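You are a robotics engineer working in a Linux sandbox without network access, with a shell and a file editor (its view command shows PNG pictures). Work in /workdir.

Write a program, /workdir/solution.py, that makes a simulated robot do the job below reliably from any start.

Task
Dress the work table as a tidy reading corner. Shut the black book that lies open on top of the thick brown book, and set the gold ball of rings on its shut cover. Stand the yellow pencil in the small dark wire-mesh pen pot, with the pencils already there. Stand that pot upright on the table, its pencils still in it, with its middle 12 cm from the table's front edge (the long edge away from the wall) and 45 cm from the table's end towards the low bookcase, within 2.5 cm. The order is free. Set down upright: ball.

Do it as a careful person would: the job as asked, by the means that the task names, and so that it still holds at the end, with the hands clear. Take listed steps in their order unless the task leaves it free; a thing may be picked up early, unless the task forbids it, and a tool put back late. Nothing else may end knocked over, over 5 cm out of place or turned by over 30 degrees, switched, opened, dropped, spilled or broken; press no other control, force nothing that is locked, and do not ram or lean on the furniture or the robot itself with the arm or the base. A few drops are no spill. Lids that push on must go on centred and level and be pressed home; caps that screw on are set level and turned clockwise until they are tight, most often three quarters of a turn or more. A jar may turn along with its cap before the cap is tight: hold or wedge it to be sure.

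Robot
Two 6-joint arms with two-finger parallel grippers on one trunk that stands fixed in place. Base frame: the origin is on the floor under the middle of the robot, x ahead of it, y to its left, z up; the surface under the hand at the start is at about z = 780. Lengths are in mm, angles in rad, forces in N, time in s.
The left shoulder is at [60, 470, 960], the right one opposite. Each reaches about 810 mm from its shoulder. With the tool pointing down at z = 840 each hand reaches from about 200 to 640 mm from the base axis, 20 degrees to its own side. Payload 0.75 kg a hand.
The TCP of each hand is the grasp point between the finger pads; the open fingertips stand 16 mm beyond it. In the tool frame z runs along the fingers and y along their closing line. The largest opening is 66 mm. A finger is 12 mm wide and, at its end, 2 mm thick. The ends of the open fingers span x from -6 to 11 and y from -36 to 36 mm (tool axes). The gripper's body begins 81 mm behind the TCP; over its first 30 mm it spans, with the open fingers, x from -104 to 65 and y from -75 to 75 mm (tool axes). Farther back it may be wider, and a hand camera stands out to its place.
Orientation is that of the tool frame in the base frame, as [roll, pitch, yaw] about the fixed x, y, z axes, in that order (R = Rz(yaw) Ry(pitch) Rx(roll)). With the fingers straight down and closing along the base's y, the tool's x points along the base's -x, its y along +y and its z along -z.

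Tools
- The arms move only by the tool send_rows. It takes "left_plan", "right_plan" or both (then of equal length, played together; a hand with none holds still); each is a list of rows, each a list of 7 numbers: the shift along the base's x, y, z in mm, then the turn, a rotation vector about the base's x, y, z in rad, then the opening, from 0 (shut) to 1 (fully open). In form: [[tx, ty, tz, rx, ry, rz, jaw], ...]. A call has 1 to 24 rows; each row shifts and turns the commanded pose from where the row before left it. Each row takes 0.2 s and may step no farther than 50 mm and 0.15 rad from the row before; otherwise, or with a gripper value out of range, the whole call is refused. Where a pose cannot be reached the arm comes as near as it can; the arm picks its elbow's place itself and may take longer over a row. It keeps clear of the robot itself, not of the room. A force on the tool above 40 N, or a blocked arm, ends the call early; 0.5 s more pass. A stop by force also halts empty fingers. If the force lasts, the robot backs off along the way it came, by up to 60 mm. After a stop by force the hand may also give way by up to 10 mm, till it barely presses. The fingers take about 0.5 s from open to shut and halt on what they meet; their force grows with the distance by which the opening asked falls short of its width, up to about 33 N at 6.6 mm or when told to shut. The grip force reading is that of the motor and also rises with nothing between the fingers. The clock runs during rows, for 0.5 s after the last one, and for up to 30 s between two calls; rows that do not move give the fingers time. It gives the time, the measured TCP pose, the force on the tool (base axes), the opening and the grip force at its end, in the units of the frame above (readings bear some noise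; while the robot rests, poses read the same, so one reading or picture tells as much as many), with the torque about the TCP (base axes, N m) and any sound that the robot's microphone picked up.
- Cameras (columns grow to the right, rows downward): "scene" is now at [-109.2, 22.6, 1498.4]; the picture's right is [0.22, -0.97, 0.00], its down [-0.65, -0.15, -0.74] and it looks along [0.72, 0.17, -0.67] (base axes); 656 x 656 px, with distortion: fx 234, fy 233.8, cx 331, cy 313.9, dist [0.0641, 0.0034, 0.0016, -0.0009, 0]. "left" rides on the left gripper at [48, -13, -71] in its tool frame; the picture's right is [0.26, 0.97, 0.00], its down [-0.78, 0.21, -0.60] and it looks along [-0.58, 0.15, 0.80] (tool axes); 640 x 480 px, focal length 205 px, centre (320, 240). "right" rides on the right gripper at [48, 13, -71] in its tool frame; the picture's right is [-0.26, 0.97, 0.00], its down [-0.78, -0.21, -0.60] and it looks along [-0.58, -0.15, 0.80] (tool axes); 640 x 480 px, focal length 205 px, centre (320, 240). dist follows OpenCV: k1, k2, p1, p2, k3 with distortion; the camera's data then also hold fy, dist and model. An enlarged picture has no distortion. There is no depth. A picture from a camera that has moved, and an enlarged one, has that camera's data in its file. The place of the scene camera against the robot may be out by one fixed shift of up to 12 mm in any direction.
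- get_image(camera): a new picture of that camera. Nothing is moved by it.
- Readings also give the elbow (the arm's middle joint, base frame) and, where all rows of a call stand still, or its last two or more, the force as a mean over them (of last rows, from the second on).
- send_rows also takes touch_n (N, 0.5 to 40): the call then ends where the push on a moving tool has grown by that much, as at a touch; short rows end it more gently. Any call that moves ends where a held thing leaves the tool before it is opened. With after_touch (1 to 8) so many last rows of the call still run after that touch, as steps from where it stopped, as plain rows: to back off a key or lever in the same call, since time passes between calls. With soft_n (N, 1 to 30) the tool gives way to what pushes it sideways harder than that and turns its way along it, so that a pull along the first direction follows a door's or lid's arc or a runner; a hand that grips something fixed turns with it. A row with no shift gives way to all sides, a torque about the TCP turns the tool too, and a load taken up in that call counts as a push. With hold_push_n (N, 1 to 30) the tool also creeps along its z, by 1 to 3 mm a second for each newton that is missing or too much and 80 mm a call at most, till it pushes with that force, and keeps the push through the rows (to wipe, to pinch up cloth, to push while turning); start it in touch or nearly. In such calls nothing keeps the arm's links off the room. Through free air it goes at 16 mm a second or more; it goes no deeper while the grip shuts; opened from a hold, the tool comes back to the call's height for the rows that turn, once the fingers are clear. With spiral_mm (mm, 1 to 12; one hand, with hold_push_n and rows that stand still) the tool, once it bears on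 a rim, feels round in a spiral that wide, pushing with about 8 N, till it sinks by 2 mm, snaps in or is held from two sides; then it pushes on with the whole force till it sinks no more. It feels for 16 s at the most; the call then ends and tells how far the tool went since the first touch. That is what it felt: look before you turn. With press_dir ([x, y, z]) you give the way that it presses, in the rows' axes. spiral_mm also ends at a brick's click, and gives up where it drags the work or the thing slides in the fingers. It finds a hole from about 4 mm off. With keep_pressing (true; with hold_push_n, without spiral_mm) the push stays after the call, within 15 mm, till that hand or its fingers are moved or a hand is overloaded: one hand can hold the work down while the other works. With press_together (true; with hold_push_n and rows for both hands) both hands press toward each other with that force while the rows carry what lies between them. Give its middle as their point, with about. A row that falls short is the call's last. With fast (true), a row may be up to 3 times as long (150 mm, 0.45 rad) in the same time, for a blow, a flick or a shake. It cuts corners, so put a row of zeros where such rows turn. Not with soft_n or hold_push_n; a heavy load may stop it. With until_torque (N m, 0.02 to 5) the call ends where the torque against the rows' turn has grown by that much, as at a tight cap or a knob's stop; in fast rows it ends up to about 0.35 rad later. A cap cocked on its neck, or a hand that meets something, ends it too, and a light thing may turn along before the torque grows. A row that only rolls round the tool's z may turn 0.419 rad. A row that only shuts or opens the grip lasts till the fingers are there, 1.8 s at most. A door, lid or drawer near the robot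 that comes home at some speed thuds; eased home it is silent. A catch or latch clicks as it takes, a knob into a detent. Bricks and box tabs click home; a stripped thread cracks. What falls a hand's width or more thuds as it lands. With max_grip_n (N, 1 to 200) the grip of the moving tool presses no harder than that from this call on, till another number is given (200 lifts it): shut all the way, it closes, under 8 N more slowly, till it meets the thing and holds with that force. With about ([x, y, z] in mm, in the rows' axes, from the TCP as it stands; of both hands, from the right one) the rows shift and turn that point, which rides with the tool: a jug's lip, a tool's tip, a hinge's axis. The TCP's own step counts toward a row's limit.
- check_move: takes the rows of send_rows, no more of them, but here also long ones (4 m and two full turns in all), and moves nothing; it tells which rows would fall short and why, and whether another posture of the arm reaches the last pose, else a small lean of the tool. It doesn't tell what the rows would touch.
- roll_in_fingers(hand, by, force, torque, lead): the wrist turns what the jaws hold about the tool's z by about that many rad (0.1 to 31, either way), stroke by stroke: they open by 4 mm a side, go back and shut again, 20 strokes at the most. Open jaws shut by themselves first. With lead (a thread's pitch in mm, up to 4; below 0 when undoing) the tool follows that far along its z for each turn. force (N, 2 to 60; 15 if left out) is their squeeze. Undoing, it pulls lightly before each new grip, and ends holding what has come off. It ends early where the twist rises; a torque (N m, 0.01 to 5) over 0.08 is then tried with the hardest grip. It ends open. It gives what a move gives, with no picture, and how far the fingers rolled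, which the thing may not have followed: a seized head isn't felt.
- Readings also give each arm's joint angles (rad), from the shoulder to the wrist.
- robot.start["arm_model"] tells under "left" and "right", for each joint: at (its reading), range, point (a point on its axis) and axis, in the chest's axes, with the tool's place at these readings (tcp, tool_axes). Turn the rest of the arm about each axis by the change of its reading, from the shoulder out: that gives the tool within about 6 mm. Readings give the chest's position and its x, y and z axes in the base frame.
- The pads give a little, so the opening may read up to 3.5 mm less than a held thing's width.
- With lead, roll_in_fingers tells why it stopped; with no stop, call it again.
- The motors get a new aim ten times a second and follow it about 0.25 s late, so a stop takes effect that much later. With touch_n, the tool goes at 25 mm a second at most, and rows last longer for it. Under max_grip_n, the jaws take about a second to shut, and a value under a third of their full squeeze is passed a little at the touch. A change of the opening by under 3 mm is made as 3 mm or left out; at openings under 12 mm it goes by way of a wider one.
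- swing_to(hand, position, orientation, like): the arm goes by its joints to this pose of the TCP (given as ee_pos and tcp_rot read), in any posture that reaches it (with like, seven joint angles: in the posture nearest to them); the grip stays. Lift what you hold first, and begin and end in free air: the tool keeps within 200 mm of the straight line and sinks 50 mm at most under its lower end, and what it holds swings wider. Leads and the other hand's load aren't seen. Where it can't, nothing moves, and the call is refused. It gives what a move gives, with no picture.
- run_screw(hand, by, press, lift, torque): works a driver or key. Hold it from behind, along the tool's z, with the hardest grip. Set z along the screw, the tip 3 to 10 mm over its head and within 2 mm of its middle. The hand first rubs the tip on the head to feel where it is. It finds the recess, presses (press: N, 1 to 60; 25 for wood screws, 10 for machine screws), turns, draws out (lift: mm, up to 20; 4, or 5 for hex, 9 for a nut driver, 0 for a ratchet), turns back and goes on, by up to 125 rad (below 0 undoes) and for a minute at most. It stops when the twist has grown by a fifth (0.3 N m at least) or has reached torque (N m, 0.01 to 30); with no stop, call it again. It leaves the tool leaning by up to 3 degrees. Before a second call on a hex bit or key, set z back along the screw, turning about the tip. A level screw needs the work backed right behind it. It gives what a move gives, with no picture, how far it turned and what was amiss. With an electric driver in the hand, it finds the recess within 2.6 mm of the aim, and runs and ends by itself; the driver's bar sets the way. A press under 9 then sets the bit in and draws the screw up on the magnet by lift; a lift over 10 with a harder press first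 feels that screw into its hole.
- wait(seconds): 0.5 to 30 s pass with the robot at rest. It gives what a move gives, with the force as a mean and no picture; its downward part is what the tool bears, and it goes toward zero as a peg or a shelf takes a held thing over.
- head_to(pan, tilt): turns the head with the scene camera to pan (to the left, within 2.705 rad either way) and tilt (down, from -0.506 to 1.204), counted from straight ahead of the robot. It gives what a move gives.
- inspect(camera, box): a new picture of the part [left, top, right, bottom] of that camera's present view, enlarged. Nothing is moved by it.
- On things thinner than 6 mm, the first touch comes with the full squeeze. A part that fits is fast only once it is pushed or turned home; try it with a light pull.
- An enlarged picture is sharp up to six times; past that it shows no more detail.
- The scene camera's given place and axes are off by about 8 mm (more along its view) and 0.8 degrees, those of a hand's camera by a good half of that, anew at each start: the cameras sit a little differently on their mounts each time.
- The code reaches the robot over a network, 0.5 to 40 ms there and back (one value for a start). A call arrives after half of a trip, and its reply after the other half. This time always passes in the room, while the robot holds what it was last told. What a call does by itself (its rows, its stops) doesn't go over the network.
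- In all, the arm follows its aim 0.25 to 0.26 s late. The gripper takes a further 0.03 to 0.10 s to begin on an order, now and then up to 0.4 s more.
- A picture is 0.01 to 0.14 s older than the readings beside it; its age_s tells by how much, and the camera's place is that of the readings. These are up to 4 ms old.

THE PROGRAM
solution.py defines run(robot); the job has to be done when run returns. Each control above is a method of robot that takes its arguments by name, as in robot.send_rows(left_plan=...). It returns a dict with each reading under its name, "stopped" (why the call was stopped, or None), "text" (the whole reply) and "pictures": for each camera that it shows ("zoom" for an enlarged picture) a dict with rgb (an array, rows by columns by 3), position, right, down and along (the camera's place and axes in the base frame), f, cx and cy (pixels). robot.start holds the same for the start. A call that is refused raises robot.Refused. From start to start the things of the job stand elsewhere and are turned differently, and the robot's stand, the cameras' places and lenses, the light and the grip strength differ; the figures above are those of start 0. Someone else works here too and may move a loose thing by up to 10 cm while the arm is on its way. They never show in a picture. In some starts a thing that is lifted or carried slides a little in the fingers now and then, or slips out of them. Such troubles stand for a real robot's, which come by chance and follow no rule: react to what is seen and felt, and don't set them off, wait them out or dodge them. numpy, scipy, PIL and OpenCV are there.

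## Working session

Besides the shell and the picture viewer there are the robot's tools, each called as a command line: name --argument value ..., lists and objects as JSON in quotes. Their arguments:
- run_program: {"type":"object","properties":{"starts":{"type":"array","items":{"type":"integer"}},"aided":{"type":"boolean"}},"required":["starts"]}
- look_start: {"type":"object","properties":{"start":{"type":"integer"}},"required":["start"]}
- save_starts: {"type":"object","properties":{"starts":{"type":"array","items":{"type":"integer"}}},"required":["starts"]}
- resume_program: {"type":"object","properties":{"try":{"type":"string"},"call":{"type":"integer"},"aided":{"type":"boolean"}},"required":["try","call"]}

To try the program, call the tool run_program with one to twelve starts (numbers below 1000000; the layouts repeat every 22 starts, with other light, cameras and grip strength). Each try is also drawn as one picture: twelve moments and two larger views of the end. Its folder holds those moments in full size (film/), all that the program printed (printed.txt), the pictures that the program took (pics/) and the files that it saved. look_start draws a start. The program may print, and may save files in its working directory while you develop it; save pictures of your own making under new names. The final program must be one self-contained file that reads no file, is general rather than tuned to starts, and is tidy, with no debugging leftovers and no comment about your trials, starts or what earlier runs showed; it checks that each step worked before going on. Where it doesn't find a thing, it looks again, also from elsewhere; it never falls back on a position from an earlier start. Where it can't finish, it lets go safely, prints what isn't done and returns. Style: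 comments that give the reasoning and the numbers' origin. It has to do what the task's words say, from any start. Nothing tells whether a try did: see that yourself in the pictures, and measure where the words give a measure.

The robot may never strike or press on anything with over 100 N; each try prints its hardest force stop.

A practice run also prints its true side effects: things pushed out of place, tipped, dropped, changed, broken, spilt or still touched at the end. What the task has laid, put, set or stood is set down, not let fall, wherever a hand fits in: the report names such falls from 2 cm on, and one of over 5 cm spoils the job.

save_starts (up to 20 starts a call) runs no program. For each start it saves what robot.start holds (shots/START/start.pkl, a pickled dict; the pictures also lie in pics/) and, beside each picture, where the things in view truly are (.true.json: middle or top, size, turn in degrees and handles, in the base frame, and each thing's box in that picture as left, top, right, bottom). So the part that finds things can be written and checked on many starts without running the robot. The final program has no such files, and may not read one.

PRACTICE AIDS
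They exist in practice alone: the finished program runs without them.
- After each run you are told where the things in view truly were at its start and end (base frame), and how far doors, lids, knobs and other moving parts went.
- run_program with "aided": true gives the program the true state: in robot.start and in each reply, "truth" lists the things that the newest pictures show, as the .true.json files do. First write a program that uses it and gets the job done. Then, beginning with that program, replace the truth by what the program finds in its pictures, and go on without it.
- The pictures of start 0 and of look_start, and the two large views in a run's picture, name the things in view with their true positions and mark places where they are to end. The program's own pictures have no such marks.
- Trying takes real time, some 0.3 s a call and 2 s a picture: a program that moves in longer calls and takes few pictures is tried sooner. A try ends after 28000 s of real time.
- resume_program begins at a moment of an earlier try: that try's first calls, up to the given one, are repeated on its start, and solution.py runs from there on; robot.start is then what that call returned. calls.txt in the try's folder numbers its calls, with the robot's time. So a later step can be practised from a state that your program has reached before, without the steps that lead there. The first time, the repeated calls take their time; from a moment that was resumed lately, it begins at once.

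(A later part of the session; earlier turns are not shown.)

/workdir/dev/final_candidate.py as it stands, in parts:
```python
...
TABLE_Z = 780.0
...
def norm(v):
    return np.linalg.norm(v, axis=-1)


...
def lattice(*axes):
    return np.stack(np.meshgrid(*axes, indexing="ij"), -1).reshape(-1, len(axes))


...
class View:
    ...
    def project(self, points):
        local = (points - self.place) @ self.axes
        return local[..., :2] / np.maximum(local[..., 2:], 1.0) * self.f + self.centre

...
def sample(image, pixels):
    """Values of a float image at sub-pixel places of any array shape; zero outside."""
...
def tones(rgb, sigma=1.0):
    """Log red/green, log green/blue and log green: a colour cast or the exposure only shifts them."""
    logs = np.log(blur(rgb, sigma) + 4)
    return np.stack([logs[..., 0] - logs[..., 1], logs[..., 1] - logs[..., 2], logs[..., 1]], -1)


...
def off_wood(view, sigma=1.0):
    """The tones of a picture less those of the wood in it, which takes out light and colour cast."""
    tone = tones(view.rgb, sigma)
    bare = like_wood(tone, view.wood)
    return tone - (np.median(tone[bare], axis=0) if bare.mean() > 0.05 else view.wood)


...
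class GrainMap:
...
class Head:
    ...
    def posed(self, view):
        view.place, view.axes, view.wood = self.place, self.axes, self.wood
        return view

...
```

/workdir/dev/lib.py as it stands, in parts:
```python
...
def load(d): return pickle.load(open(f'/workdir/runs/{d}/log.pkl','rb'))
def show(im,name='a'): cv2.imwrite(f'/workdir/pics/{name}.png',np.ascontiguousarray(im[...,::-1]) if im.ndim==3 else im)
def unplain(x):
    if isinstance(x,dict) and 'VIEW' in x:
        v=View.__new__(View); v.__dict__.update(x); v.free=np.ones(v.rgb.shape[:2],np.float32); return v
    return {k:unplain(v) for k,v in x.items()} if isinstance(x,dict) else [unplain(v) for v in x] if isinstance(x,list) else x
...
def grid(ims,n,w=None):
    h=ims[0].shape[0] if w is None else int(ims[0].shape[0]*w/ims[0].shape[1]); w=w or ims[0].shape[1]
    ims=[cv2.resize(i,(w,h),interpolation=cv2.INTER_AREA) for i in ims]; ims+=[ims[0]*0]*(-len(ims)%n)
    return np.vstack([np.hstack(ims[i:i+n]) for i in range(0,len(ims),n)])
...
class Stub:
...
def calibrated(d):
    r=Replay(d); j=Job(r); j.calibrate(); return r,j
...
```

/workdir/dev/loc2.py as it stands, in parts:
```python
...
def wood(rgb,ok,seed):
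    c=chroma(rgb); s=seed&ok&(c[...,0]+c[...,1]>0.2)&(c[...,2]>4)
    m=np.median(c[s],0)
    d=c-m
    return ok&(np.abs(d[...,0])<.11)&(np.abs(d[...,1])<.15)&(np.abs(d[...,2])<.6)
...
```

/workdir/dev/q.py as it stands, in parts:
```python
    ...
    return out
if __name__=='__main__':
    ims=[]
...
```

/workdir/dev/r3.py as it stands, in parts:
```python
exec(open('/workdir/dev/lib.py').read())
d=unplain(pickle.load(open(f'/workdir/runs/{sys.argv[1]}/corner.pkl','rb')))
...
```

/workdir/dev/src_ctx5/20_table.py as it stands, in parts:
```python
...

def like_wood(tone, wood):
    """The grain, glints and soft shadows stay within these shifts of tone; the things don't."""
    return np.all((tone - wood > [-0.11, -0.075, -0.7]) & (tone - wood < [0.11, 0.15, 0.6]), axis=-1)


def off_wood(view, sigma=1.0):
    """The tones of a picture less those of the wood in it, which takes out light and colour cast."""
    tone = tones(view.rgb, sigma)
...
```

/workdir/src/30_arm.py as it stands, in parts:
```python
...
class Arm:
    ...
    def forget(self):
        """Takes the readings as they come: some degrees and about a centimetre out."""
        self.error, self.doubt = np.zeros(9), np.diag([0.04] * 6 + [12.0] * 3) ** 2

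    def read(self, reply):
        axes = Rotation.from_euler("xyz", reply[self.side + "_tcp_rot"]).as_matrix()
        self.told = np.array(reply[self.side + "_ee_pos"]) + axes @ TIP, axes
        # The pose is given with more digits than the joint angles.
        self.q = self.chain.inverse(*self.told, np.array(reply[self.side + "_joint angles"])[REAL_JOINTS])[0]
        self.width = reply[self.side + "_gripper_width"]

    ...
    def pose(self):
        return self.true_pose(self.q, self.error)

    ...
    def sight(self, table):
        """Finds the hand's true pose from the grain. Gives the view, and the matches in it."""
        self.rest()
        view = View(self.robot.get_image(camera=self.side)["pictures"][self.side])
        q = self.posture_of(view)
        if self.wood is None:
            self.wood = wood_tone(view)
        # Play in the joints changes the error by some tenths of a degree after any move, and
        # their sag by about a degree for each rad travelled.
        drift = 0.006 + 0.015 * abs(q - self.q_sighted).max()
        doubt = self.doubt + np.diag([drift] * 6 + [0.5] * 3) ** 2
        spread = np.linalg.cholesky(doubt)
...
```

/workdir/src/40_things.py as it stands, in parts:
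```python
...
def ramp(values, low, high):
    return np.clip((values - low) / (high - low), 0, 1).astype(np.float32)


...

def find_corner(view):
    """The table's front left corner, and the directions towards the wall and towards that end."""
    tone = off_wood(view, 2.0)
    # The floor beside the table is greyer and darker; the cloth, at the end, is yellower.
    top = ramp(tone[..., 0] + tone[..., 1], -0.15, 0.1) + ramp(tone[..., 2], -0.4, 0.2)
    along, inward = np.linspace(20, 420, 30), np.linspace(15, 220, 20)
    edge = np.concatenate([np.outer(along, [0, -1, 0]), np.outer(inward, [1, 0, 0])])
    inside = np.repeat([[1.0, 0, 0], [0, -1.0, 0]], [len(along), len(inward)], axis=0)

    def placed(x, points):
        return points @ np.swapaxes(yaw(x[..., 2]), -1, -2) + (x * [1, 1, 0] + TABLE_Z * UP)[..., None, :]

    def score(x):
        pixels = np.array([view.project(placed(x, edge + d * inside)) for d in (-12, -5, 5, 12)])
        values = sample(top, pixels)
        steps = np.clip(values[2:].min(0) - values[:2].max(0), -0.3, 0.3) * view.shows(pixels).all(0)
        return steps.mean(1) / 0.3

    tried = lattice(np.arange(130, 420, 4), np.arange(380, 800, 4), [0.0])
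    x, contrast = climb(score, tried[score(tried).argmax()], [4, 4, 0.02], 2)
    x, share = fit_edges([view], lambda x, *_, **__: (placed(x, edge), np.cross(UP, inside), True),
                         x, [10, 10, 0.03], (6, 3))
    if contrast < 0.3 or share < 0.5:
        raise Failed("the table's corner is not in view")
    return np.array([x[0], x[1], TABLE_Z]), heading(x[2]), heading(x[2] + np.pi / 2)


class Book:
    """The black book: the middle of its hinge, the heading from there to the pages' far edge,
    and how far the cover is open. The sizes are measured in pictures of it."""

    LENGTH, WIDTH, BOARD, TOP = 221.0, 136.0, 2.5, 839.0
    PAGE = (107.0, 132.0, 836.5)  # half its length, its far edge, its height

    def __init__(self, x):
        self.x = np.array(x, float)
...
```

View /workdir/pics/a.png

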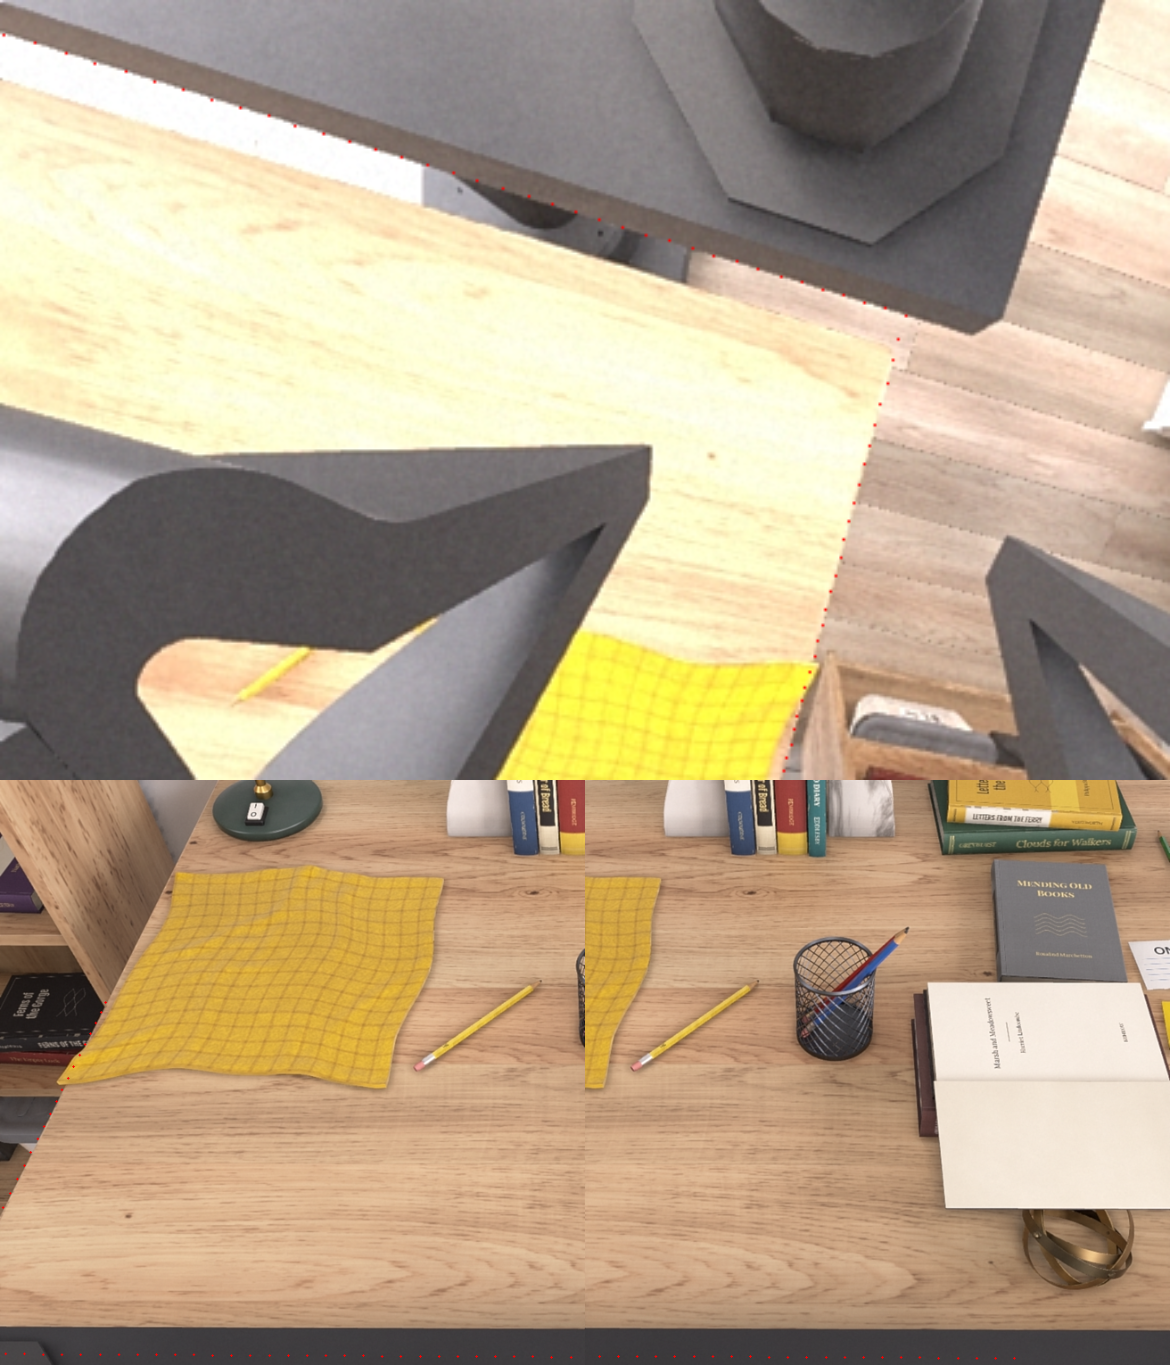

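```bash
cd /workdir && grep -n -A8 "^def off_robot" src/*.py; grep -n -A3 "^def ramp" src/*.py; cat > dev/r4.py <<'E'
exec(open('/workdir/dev/lib.py').read())
D={p.split('/')[-2]:unplain(pickle.load(open(p,'rb'))) for p in sorted(glob.glob('/workdir/runs/*/corner.pkl'))}
for k,d in D.items():
    c,w,e=d['r']
    if k=='030_start200': c=c+20*w
    d['true']=c,w,e
def strip(d,img,x=(-110,240),y=(-60,520)):
    c,w,e=d['true']; g=lattice(np.arange(*x),np.arange(*y))
    return sample(img.astype(np.float32),d['v'].project(c+g[:,:1]*w-g[:,1:]*e).reshape(x[1]-x[0],-1,2))
if __name__=='__main__' and sys.argv[0].endswith('r4.py'):
    ims=[]
    for k,d in D.items():
        im=strip(d,d['v'].rgb).astype(np.uint8); cv2.putText(im,k[4:],(200,20),0,.8,(255,0,0),2); ims.append(im)
    show(grid(ims,5,300))
    np.set_printoptions(precision=2)
    for k,d in D.items():
        t=off_wood(d['v'],2.0); print(k[9:].ljust(4),d['v'].wood,*[np.median(strip(d,t,x,y).reshape(-1,3),0) for x,y in (((5,14),(20,420)),((-13,-5),(250,420)),((-13,-5),(0,90)),((20,200),(-14,-5)),((20,200),(5,14)))])
E
python dev/r4.py
```

```text
src/50_plans.py:34:def off_robot(points):
src/50_plans.py-35-    """The distance from where the arms won't go: within 30 of the deck that they stand on, which
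src/50_plans.py-36-    ends at x = 178 and z = 800, and within 100 of their own upright axes."""
src/50_plans.py-37-    deck = box_distance(points, 0, np.eye(3), [-500, -700, 0], [178, 700, 800]) - 30
src/50_plans.py-38-    return np.minimum(deck, np.hypot(points[..., 0] - 60, abs(points[..., 1]) - 470) - 100)
src/50_plans.py-39-
src/50_plans.py-40-
src/50_plans.py-41-class Plan:
src/50_plans.py-42-    """An arm and the poses that it is to go through, with the numbers that they came from."""
src/40_things.py:5:def ramp(values, low, high):
src/40_things.py-6-    return np.clip((values - low) / (high - low), 0, 1).astype(np.float32)
src/40_things.py-7-
src/40_things.py-8-
23   [0.18 0.22 5.26] [ 0.01 -0.01  0.  ] [-0.14 -0.21 -0.36] [-0.06 -0.12 -0.09] [-0.04 -0.1  -0.26] [-0.   -0.01  0.03]
26   [0.18 0.21 5.25] [ 0.01 -0.01 -0.04] [-0.15 -0.19  0.18] [-0.05 -0.12 -0.13] [-0.04 -0.1  -0.29] [ 0.   -0.    0.01]
28   [0.2  0.24 5.12] [ 0.01 -0.    0.  ] [-0.1  -0.21 -0.9 ] [-0.02 -0.1  -0.08] [-0.03 -0.11 -0.25] [ 0.01 -0.01 -0.  ]
29   [0.18 0.2  5.12] [ 0.01 -0.01 -0.04] [-0.14 -0.19  0.17] [-0.06 -0.12 -0.14] [-0.04 -0.11 -0.28] [ 0.   -0.    0.01]
49   [0.2  0.23 5.25] [ 0.02 -0.01 -0.01] [-0.13 -0.21 -1.  ] [-0.05 -0.11 -0.08] [-0.04 -0.11 -0.2 ] [ 0.   -0.02 -0.02]
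32   [0.19 0.23 5.15] [ 0.01 -0.01 -0.  ] [-0.11 -0.19 -0.84] [-0.07 -0.13 -0.03] [-0.05 -0.1  -0.25] [-0.   -0.01  0.03]
33   [0.2  0.19 5.07] [ 0.01 -0.01 -0.02] [-0.12 -0.19  0.16] [-0.05 -0.12 -0.07] [-0.03 -0.1  -0.21] [0.   0.   0.06]
35   [0.17 0.2  5.15] [ 0.01 -0.01 -0.03] [-0.13 -0.21 -0.42] [-0.07 -0.12 -0.14] [-0.05 -0.1  -0.31] [ 0.   -0.   -0.02]
37   [0.16 0.2  5.18] [ 0.01 -0.01 -0.02] [-0.11 -0.19 -0.77] [-0.06 -0.12 -0.07] [-0.04 -0.1  -0.28] [ 0. -0.  0.]
39   [0.18 0.22 5.19] [ 0.01 -0.   -0.02] [-0.11 -0.21 -0.96] [-0.02 -0.1  -0.11] [-0.03 -0.11 -0.2 ] [ 0.   -0.01 -0.01]
40   [0.13 0.2  5.02] [ 0.01 -0.   -0.02] [-0.13 -0.2   0.15] [-0.03 -0.11 -0.11] [-0.02 -0.1  -0.25] [-0.01  0.    0.06]
42   [0.18 0.2  5.17] [ 0.01 -0.   -0.04] [-0.12 -0.2  -0.42] [-0.05 -0.12 -0.11] [-0.04 -0.11 -0.26] [ 0.   -0.01  0.02]
43   [0.19 0.21 5.23] [ 0.01 -0.01 -0.02] [-0.14 -0.22 -0.35] [-0.06 -0.12 -0.11] [-0.04 -0.1  -0.28] [ 0.   -0.    0.02]
110  [0.2  0.23 5.1 ] [-0.01 -0.01  0.04] [-0.04 -0.13 -0.47] [-0.05 -0.13 -0.08] [-0.01 -0.08 -0.32] [ 0.   -0.01 -0.03]
112  [0.21 0.22 5.3 ] [ 0.01 -0.01 -0.  ] [-0.15 -0.19  0.18] [-0.07 -0.13 -0.08] [-0.05 -0.1  -0.21] [-0.01 -0.    0.07]
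113  [0.17 0.19 5.  ] [ 0.01 -0.    0.01] [-0.1  -0.19 -0.84] [-0.04 -0.11 -0.05] [-0.02 -0.1  -0.28] [ 0.    0.   -0.02]
115  [0.21 0.24 5.07] [ 0.   -0.01  0.01] [-0.11 -0.21 -0.91] [-0.02 -0.1  -0.08] [-0.03 -0.11 -0.2 ] [ 0.   -0.01 -0.01]
118  [0.18 0.23 5.18] [-0.02 -0.01  0.07] [-0.09 -0.16 -0.22] [-0.03 -0.12 -0.15] [-0.02 -0.09 -0.32] [-0.01 -0.    0.05]
119  [0.19 0.23 5.1 ] [-0.01 -0.01  0.06] [-0.11 -0.22 -0.62] [-0.02 -0.11 -0.2 ] [-0.02 -0.1  -0.29] [ 0.   -0.01 -0.02]
122  [0.21 0.23 5.13] [ 0.01 -0.   -0.  ] [-0.11 -0.19  0.18] [-0.05 -0.12 -0.05] [-0.03 -0.1  -0.23] [0.   0.   0.04]
124  [0.19 0.24 5.16] [ 0.01 -0.   -0.01] [-0.12 -0.22 -0.38] [-0.04 -0.12 -0.09] [-0.03 -0.1  -0.29] [-0. -0.  0.]
126  [0.15 0.22 5.32] [-0.04 -0.01  0.09] [-0.08 -0.17 -0.19] [-0.03 -0.12 -0.11] [-0.03 -0.09 -0.29] [-0.01 -0.01  0.04]
129  [0.2  0.26 5.12] [-0.02 -0.01  0.07] [-0.12 -0.22 -0.6 ] [-0.03 -0.12 -0.16] [-0.03 -0.1  -0.3 ] [-0.   -0.01  0.02]
137  [0.16 0.16 5.2 ] [ 0.01 -0.01 -0.03] [-0.15 -0.23 -0.94] [-0.05 -0.11 -0.15] [-0.05 -0.11 -0.26] [-0.   -0.02 -0.05]
159  [0.17 0.23 5.17] [ 0.   -0.01  0.  ] [-0.12 -0.21 -0.9 ] [-0.03 -0.1  -0.1 ] [-0.03 -0.11 -0.21] [ 0.   -0.01  0.  ]
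200  [0.18 0.22 5.32] [-0.12 -0.04  0.3 ] [-0.19 -0.23  0.37] [-0.07 -0.14  0.18] [-0.06 -0.13  0.07] [-0.17 -0.04  0.34]
```

View /workdir/pics/a.png

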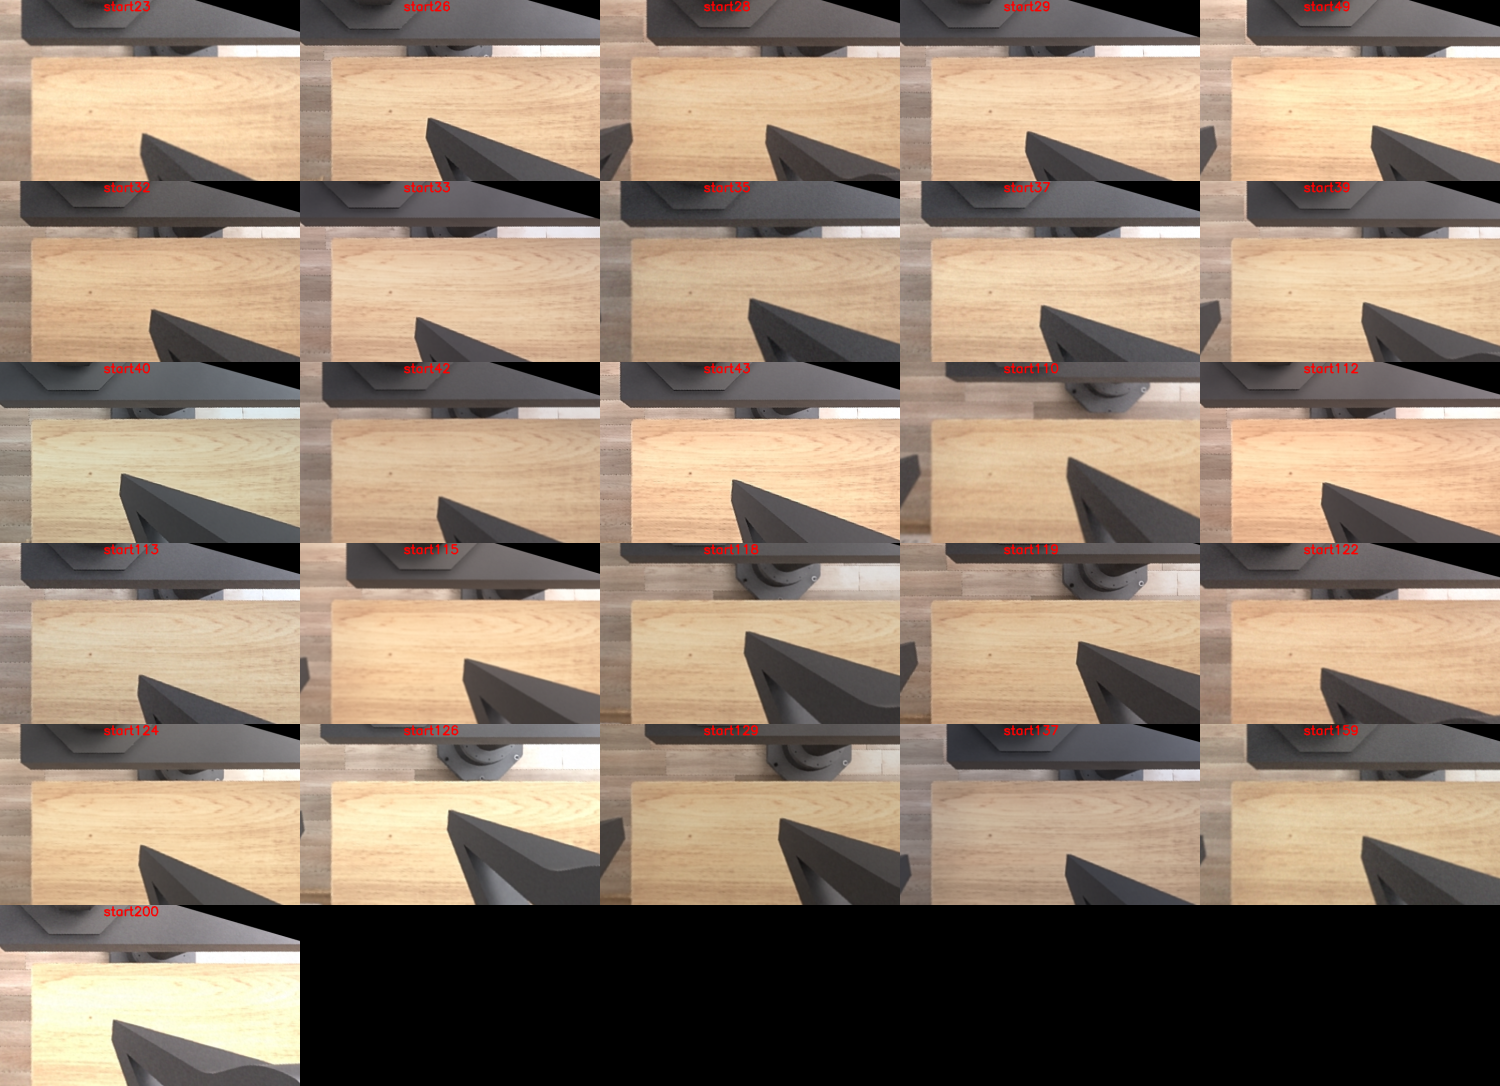

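```bash
cd /workdir && cat > dev/r5.py <<'E'
exec(open('/workdir/dev/r4.py').read())
import inspect,copy
src=open('/workdir/src/40_things.py').read(); src=src[src.index('def find_corner'):src.index('class Book')]
old="top = ramp(tone[..., 0] + tone[..., 1], -0.15, 0.1) + ramp(tone[..., 2], -0.4, 0.2)"
V={'old':old,
   'gb':"top = ramp(tone[..., 1], -0.12, -0.03)",
   'self':"gb = tones(view.rgb, 2.0)[..., 1]; ref=np.median(sample(gb, view.project(lattice(np.arange(300, 400, 10), np.arange(250, 500, 10), [TABLE_Z])))); top = ramp(gb - ref, -0.11, -0.03)",
   'self75':"gb = tones(view.rgb, 2.0)[..., 1]; ref=np.percentile(sample(gb, view.project(lattice(np.arange(300, 400, 10), np.arange(250, 500, 10), [TABLE_Z]))),70); top = ramp(gb - ref, -0.12, -0.04)",
   }
for name in sys.argv[1:]:
    s=src.replace(old,V[name]).replace('    return np.array([x[0], x[1], TABLE_Z])','    Q.append((contrast,share))\n    return np.array([x[0], x[1], TABLE_Z])'); Q=[]; exec(s)
    for g in (0.7,1,1.2,1.35,1.5):
        errs=[]; Q.clear()
        for k,d in D.items():
            v=copy.copy(d['v']); v.rgb=np.clip(v.rgb*float(g),0,255).astype(np.uint8)
            rgb=np.exp(v.wood[2]+np.array([v.wood[0],0,-v.wood[1]])); l=np.log(np.minimum(rgb*g,259)); v.wood=np.array([l[0]-l[1],l[1]-l[2],l[1]])
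            c,w,e=d['true']
            try: c2,w2,e2=find_corner(v); errs.append(norm(c2+120*w2-450*e2-(c+120*w-450*e)))
            except Failed: errs.append(-1)
        print(name,g,np.round(errs).astype(int),np.round(np.min(Q,0)*100),flush=True)
E
(python dev/r5.py old gb > /tmp/a.txt & python dev/r5.py self self75 > /tmp/b.txt; wait); cat /tmp/a.txt /tmp/b.txt
```

```text
old 0.7 [ 0  0  0  0  0  0  0  0  0  0  0  0  0  0  0  0  0  0  0  0  0  0  0  0  0 20] [61. 86.]
old 1 [ 0  0  0  0  0  0  0  0  0  0  0  0  0  0  0  0  0  0  0  0  0  0  0  0  0 20] [61. 84.]
old 1.2 [ 0  1  0  0  1  0  1  0  1  0  0  0  0  0  1  0  0  0  0  0  1 -1  0  0  0 -1] [89. 74.]
old 1.35 [ 50   0   0   0 199   1   1   1   1  37   1   1  49   1  95   0  -1   0   0   0  79 101   0   1   0  93] [60. 56.]
old 1.5 [ 92 107 194 106  50   1  96   1  90 194  22   1  51  -1 140  21  42 121  89 114  78 102   1   1 190 130] [48. 52.]
gb 0.7 [1 1 0 1 0 1 1 1 1 0 1 1 1 1 1 0 0 0 0 1 1 0 1 1 0 3] [95. 86.]
gb 1 [1 1 0 1 0 1 1 1 1 0 1 1 1 1 1 0 0 0 0 1 1 0 1 1 0 3] [95. 88.]
gb 1.2 [  0   1   0   1   0   1   1   1   1   0   1   1   0   1   1   0   0   0   0   1   0   3   1   1   0 202] [48. 50.]
gb 1.35 [  1   1   0   0   1   1   0   1   1   0   0   1   0   1   1   0   0   0   0   0   1 123   1   1   1  57] [63. 60.]
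gb 1.5 [ 92 107   0 201  51   0  16   1  -1 177  -1   1 194  -1  51 198 202   2   2   1  -1  -1   1   1   0  -1] [56. 50.]
self 0.7 [1 1 0 1 0 1 1 1 1 0 1 1 1 1 1 0 0 1 0 1 1 0 1 1 0 3] [69. 84.]
self 1 [1 1 0 1 0 1 1 1 1 0 1 1 1 1 1 0 0 1 0 1 1 0 1 1 0 3] [71. 88.]
self 1.2 [  0   1   0   1   1   1   1   1   1   0   1   1   1   1   1   0   0   1   0   1   1 102   1   1   0  -1] [63. 66.]
self 1.35 [115 106   1 106 115   1   1   1  89  43 131   1  66   1 141   0  63 194   0   1  78  -1   1   1   1  -1] [56. 52.]
self 1.5 [ -1 115  38  60  -1  86  40   1  86 156 115 179  -1  85  -1  77  -1 149  94 115  -1  -1  88   1 194  -1] [37. 59.]
self75 0.7 [1 1 0 1 0 1 1 1 1 0 1 1 1 1 1 0 0 1 0 1 1 0 1 1 0 2] [90. 86.]
self75 1 [1 1 0 1 0 1 1 1 1 0 1 1 1 1 1 0 0 1 0 1 1 0 1 1 0 2] [90. 88.]
self75 1.2 [  1   1   0   1   1   1   1   1   1   0   1   1   0   1   1   0   1   1   0   1   1 102   1   1   0  76] [35. 62.]
self75 1.35 [116   1   0   0 115   1   1   1   1  44 130   1 115   1 106   0  59   1   0   0  78  -1   1   1   1  -1] [62. 56.]
self75 1.5 [ -1 115  38  39  -1  43  54   0  40 156 115   1  -1  85  68  93  -1 138  94 115 200  -1   1   1 192  -1] [34. 60.]
```

```bash
cd /workdir && cat > dev/r6.py <<'E'
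exec(open('/workdir/dev/r4.py').read())
import copy
L=load('030_start200'); ims=[r['pictures']['left']['rgb'] for c,k,r in L if c=='get_image' and k['camera']=='left'][:6]
show(grid(ims,3,480))
src=open('/workdir/src/40_things.py').read(); src=src[src.index('def find_corner'):src.index('class Book')]
old="top = ramp(tone[..., 0] + tone[..., 1], -0.15, 0.1) + ramp(tone[..., 2], -0.4, 0.2)"
s=src.replace(old,"top = ramp(tone[..., 1], -0.12, -0.03)").replace('    if contrast < 0.3','    Q.append((contrast,share))\n    if contrast < 0.3'); Q=[]; exec(s)
for level in (215,230,240):
    row=[]
    for k,d in D.items():
        blue=np.median(strip(d,d['v'].rgb,(5,40),(20,420))[...,2]); g=level/blue
        if level==215 and k.endswith('200'): print('blue of 200',blue)
        v=copy.copy(d['v']); v.rgb=np.clip(v.rgb*float(g),0,255).astype(np.uint8)
        rgb=np.exp(v.wood[2]+np.array([v.wood[0],0,-v.wood[1]])); l=np.log(np.minimum(rgb*g,259)); v.wood=np.array([l[0]-l[1],l[1]-l[2],l[1]])
        c,w,e=d['true']
        try: c2,w2,e2=find_corner(v); err=norm(c2+120*w2-450*e2-(c+120*w-450*e))
        except Failed: err=-1
        row.append(f'{err:.0f}/{Q[-1][0]:.2f}')
    print(level,*row,flush=True)
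print([int(np.median(strip(d,d['v'].rgb,(5,40),(20,420))[...,2])) for d in D.values()])
E
python dev/r6.py
```

```text
blue of 200 195.38086
215 1/0.78 106/0.69 0/0.84 0/0.81 1/0.90 -1/0.65 1/0.74 38/0.65 1/0.90 0/0.89 0/0.84 90/0.64 0/0.74 2/0.81 88/0.61 0/0.98 0/0.85 1/0.76 1/0.91 1/0.73 0/0.71 1/0.91 88/0.55 116/0.60 1/0.78 4/0.80
230 48/0.61 114/0.63 137/0.58 16/0.59 -1/0.60 117/0.64 16/0.63 147/0.55 2/0.68 -1/0.61 -1/0.54 175/0.58 176/0.60 -1/0.51 -1/0.09 0/0.84 202/0.57 120/0.66 -1/0.53 -1/0.56 -1/0.49 -1/0.49 89/0.65 173/0.60 254/0.66 202/0.52
240 92/0.61 -1/0.20 137/0.61 200/0.54 -1/0.61 102/0.58 204/0.56 178/0.40 53/0.61 254/0.60 203/0.46 -1/0.05 194/0.63 -1/0.40 -1/0.01 198/0.55 205/0.56 123/0.63 162/0.58 75/0.59 55/0.66 -1/0.36 164/0.50 173/0.60 254/0.65 -1/0.41
[161, 149, 144, 156, 165, 137, 149, 134, 156, 156, 151, 137, 161, 147, 151, 158, 157, 146, 144, 146, 154, 184, 131, 134, 143, 195]
```

View /workdir/pics/a.png

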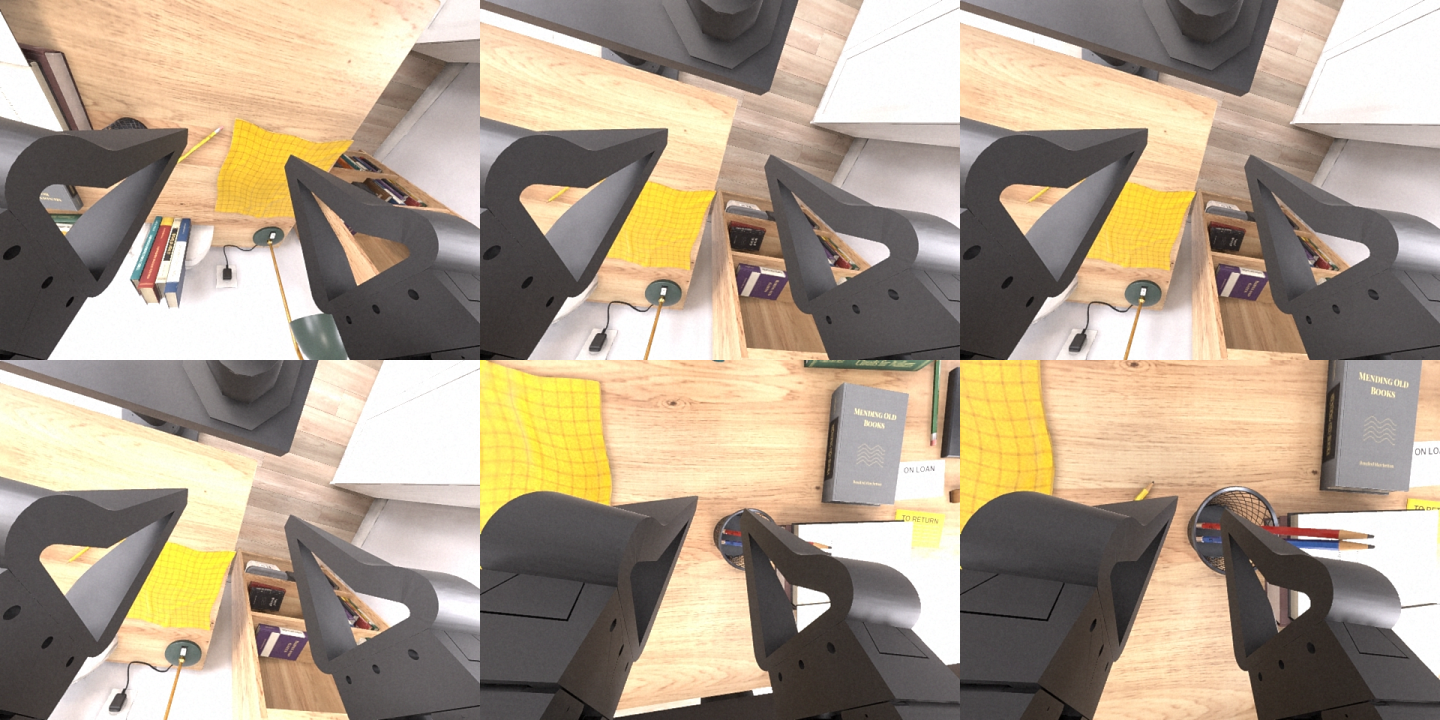

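```bash
cd /workdir && cp -r src dev/src_ctx7 && python - <<'E'
exec(open('/workdir/dev/ed.py').read())
import inspect
print(open('/workdir/dev/ed.py').read())
E
python - <<'E'
import re
p='/workdir/src/20_table.py'; s=open(p).read()
a='''def like_wood(tone, wood):
    """The grain, glints and soft shadows stay within these shifts of tone; the things don't."""
    return np.all((tone - wood > [-0.11, -0.075, -0.7]) & (tone - wood < [0.11, 0.15, 0.6]), axis=-1)
'''
b='''def like_wood(tone, wood):
    """The grain, glints and soft shadows stay within these shifts of tone; the things don't."""
    shift = tone - wood
    # In a bright picture the wood's red is cut off at 255, so red/green falls as green rises.
    shift[..., 0] = tone[..., 0] - np.minimum(wood[0], np.log(255 + 4) - tone[..., 2])
    return np.all((shift > [-0.11, -0.075, -0.7]) & (shift < [0.11, 0.15, 0.6]), axis=-1)
'''
assert a in s; open(p,'w').write(s.replace(a,b))
p='/workdir/src/40_things.py'; s=open(p).read()
a='''    tone = off_wood(view, 2.0)
    # The floor beside the table is greyer and darker; the cloth, at the end, is yellower.
    top = ramp(tone[..., 0] + tone[..., 1], -0.15, 0.1) + ramp(tone[..., 2], -0.4, 0.2)
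'''
b='''    # Green/blue is the last tone to give out in a bright picture. Against the table's, the floor's
    # is lower by 0.1 and the robot's by 0.2; that of the cloth at the table's end is higher.
    top = ramp(off_wood(view, 2.0)[..., 1], -0.12, -0.03)
'''
assert a in s; s=s.replace(a,b)
a='''    if contrast < 0.3 or share < 0.5:
'''
b='''    # The edge of the robot's deck, or one of the two edges alone, scores under 0.7.
    if contrast < 0.7 or share < 0.5:
'''
assert a in s; open(p,'w').write(s.replace(a,b))
E
cat > dev/r7.py <<'E'
exec(open('/workdir/dev/r4.py').read())
import copy
src=open('/workdir/src/40_things.py').read(); src=src[src.index('def find_corner'):src.index('class Book')]
s=src.replace('    if contrast < 0.7','    Q.append((contrast,share))\n    if contrast < 0.7'); Q=[]; exec(s)
for level in map(int,sys.argv[1:]):
    row=[]
    for k,d in D.items():
        blue=np.median(strip(d,d['v'].rgb,(5,40),(20,420))[...,2]); g=level/blue if level else 1
        v=copy.copy(d['v']); v.rgb=np.clip(v.rgb*float(g),0,255).astype(np.uint8)
        rgb=np.exp(v.wood[2]+np.array([v.wood[0],0,-v.wood[1]])); l=np.log(np.minimum(rgb*g*(0.9 if level else 1),259)); v.wood=np.array([l[0]-l[1],l[1]-l[2],l[1]])
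        c,w,e=d['true']
        try: c2,w2,e2=find_corner(v); err=norm(c2+120*w2-450*e2-(c+120*w-450*e))
        except Failed: err=-1
        row.append(f'{err:.0f}/{Q[-1][0]:.2f}')
    print(level,*row,flush=True)
E
(python dev/r7.py 0 110 195 > /tmp/a.txt & python dev/r7.py 205 215 230 > /tmp/b.txt; wait); cat /tmp/a.txt /tmp/b.txt
```

```text
def sub(f,a,b):
    f='/workdir/src/'+f; s=open(f).read(); assert s.count(a)==1,(f,a,s.count(a)); open(f,'w').write(s.replace(a,b))
def cut(f,a,b,new):
    f='/workdir/src/'+f; s=open(f).read(); i=s.index(a); j=s.index(b,i+1) if b else len(s); open(f,'w').write(s[:i]+new+s[j:])

0 1/1.00 1/1.00 0/1.00 1/1.00 0/1.00 1/1.00 1/1.00 1/1.00 1/1.00 0/1.00 1/1.00 1/1.00 1/1.00 1/0.96 1/1.00 0/1.00 0/1.00 0/0.98 0/1.00 1/1.00 1/1.00 0/0.98 1/0.99 1/1.00 0/1.00 2/0.97
110 1/1.00 1/1.00 0/1.00 1/1.00 0/1.00 1/1.00 1/1.00 1/1.00 1/1.00 0/1.00 1/1.00 1/1.00 1/1.00 1/0.95 1/1.00 0/1.00 0/1.00 0/0.98 0/1.00 1/1.00 1/1.00 0/0.98 1/0.99 1/1.00 0/1.00 2/0.95
195 0/1.00 1/0.98 0/1.00 0/1.00 0/1.00 1/0.98 1/0.99 1/1.00 1/1.00 0/1.00 1/0.96 1/0.99 0/1.00 1/0.95 1/0.91 0/1.00 0/1.00 0/0.98 0/1.00 0/0.99 1/1.00 0/0.98 1/0.98 1/1.00 1/1.00 2/0.97
205 0/0.94 1/0.85 0/0.97 0/0.96 0/0.98 1/0.88 1/0.86 0/1.00 0/0.99 0/1.00 1/0.81 1/0.90 0/0.94 1/0.95 1/0.73 0/1.00 1/0.99 0/0.93 0/0.99 0/0.90 1/0.92 0/0.98 1/0.94 1/1.00 1/0.97 3/0.85
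215 0/0.79 -1/0.69 0/0.84 0/0.78 1/0.90 1/0.72 0/0.72 1/0.94 1/0.90 0/0.90 0/0.72 1/0.72 0/0.76 2/0.82 -1/0.65 0/0.98 0/0.92 1/0.77 2/0.92 1/0.73 0/0.73 0/0.89 5/0.77 1/1.00 1/0.82 4/0.73
230 -1/0.60 -1/0.53 -1/0.56 -1/0.66 -1/0.57 -1/0.52 -1/0.61 -1/0.57 -1/0.67 -1/0.58 -1/0.56 -1/0.63 -1/0.60 -1/0.50 -1/0.62 1/0.87 -1/0.58 -1/0.37 -1/0.49 -1/0.49 -1/0.45 -1/0.47 -1/0.38 -1/0.61 -1/0.55 -1/0.52
```

```bash
cd /workdir && cat > dev/r8.py <<'E'
exec(open('/workdir/dev/lib.py').read())
new=like_wood
def old(tone, wood): return np.all((tone - wood > [-0.11, -0.075, -0.7]) & (tone - wood < [0.11, 0.15, 0.6]), axis=-1)
find_corner=lambda v:(np.zeros(3),)*3
for d in sys.argv[1:]:
    res={}
    for name,f in (('old',old),('new',new)):
        like_wood=old; r,j=calibrated(d); like_wood=f
        j.table=GrainMap([j.head.posed(v) for v in j.sweep]); arms={a.side:a for a in j.arms}; out=[]; L=r.L
        for a in j.arms: a.forget()
        for i,(c,k,rep) in enumerate(L):
            if c=='send_rows':
                for a in j.arms: a.read(rep)
            elif c=='inspect' and k['camera']=='scene' and i>r.i and k['box'][2]-k['box'][0]>150 and len(out)>12: break
            elif c=='get_image' and k['camera']!='scene':
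                a=arms[k['camera']]; a.robot=Stub(dict(L[i-1][2],pictures=rep['pictures'],stopped=None))
                try: o=a.sight(j.table); out.append((len(o[1]),a.pose[0]))
                except Failed: out.append((0,np.full(3,np.nan)))
        res[name]=out
    print(d,*[f'{a[0]}>{b[0]}({norm(a[1]-b[1]):.1f})' for a,b in zip(res['old'],res['new'])],flush=True)
E
(python dev/r8.py 030_start200 023_start110 022_start43 > /tmp/a.txt 2>&1 & python dev/r8.py 025_start126 023_start112 021_start23 > /tmp/b.txt 2>&1; wait); cat /tmp/a.txt /tmp/b.txt
```

```text
030_start200 425>409(0.1) 332>386(0.2) 432>432(0.0) 386>386(0.0) 340>376(0.5) 388>388(0.0) 189>333(0.8) 434>407(0.0) 392>394(0.0) 384>371(0.2) 376>380(0.2) 239>242(0.2) 470>470(0.0)
023_start110 363>363(0.0) 359>359(0.0) 389>389(0.0) 363>374(0.4) 343>343(0.0) 358>372(0.3) 348>349(0.0) 388>388(0.0) 397>397(0.0) 391>391(0.0) 379>385(0.0) 328>328(0.0) 412>412(0.0)
022_start43 404>406(0.0) 364>364(0.0) 400>400(0.0) 325>325(0.0) 360>360(0.0) 328>328(0.0) 360>360(0.0) 374>374(0.0) 396>396(0.0) 391>392(0.0) 304>304(0.0) 66>66(0.0) 374>374(0.0)
025_start126 421>421(0.0) 303>331(0.2) 398>397(0.0) 388>388(0.0) 336>336(0.0) 392>392(0.0) 337>339(0.3) 370>354(0.1) 414>388(0.0) 365>369(0.0) 405>404(0.0) 410>410(0.0) 450>450(0.0)
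023_start112 401>437(0.0) 397>383(0.1) 384>384(0.0) 300>300(0.0) 381>381(0.0) 316>316(0.0) 382>382(0.0) 381>428(0.0) 422>422(0.0) 402>402(0.0) 326>326(0.0) 186>186(0.0) 450>450(0.0)
021_start23 412>412(0.0) 379>379(0.0) 383>383(0.0) 338>338(0.0) 382>382(0.0) 342>342(0.0) 385>383(0.0) 386>386(0.0) 407>407(0.0) 404>405(0.0) 378>378(0.0) 335>335(0.0) 415>415(0.0)
```

```bash
cd /workdir && ./mk && cp solution.py dev/final_candidate2.py && grep -c "dev.txt\|pickle\|open(" solution.py
```

```text
ok 2056 lines
0
```

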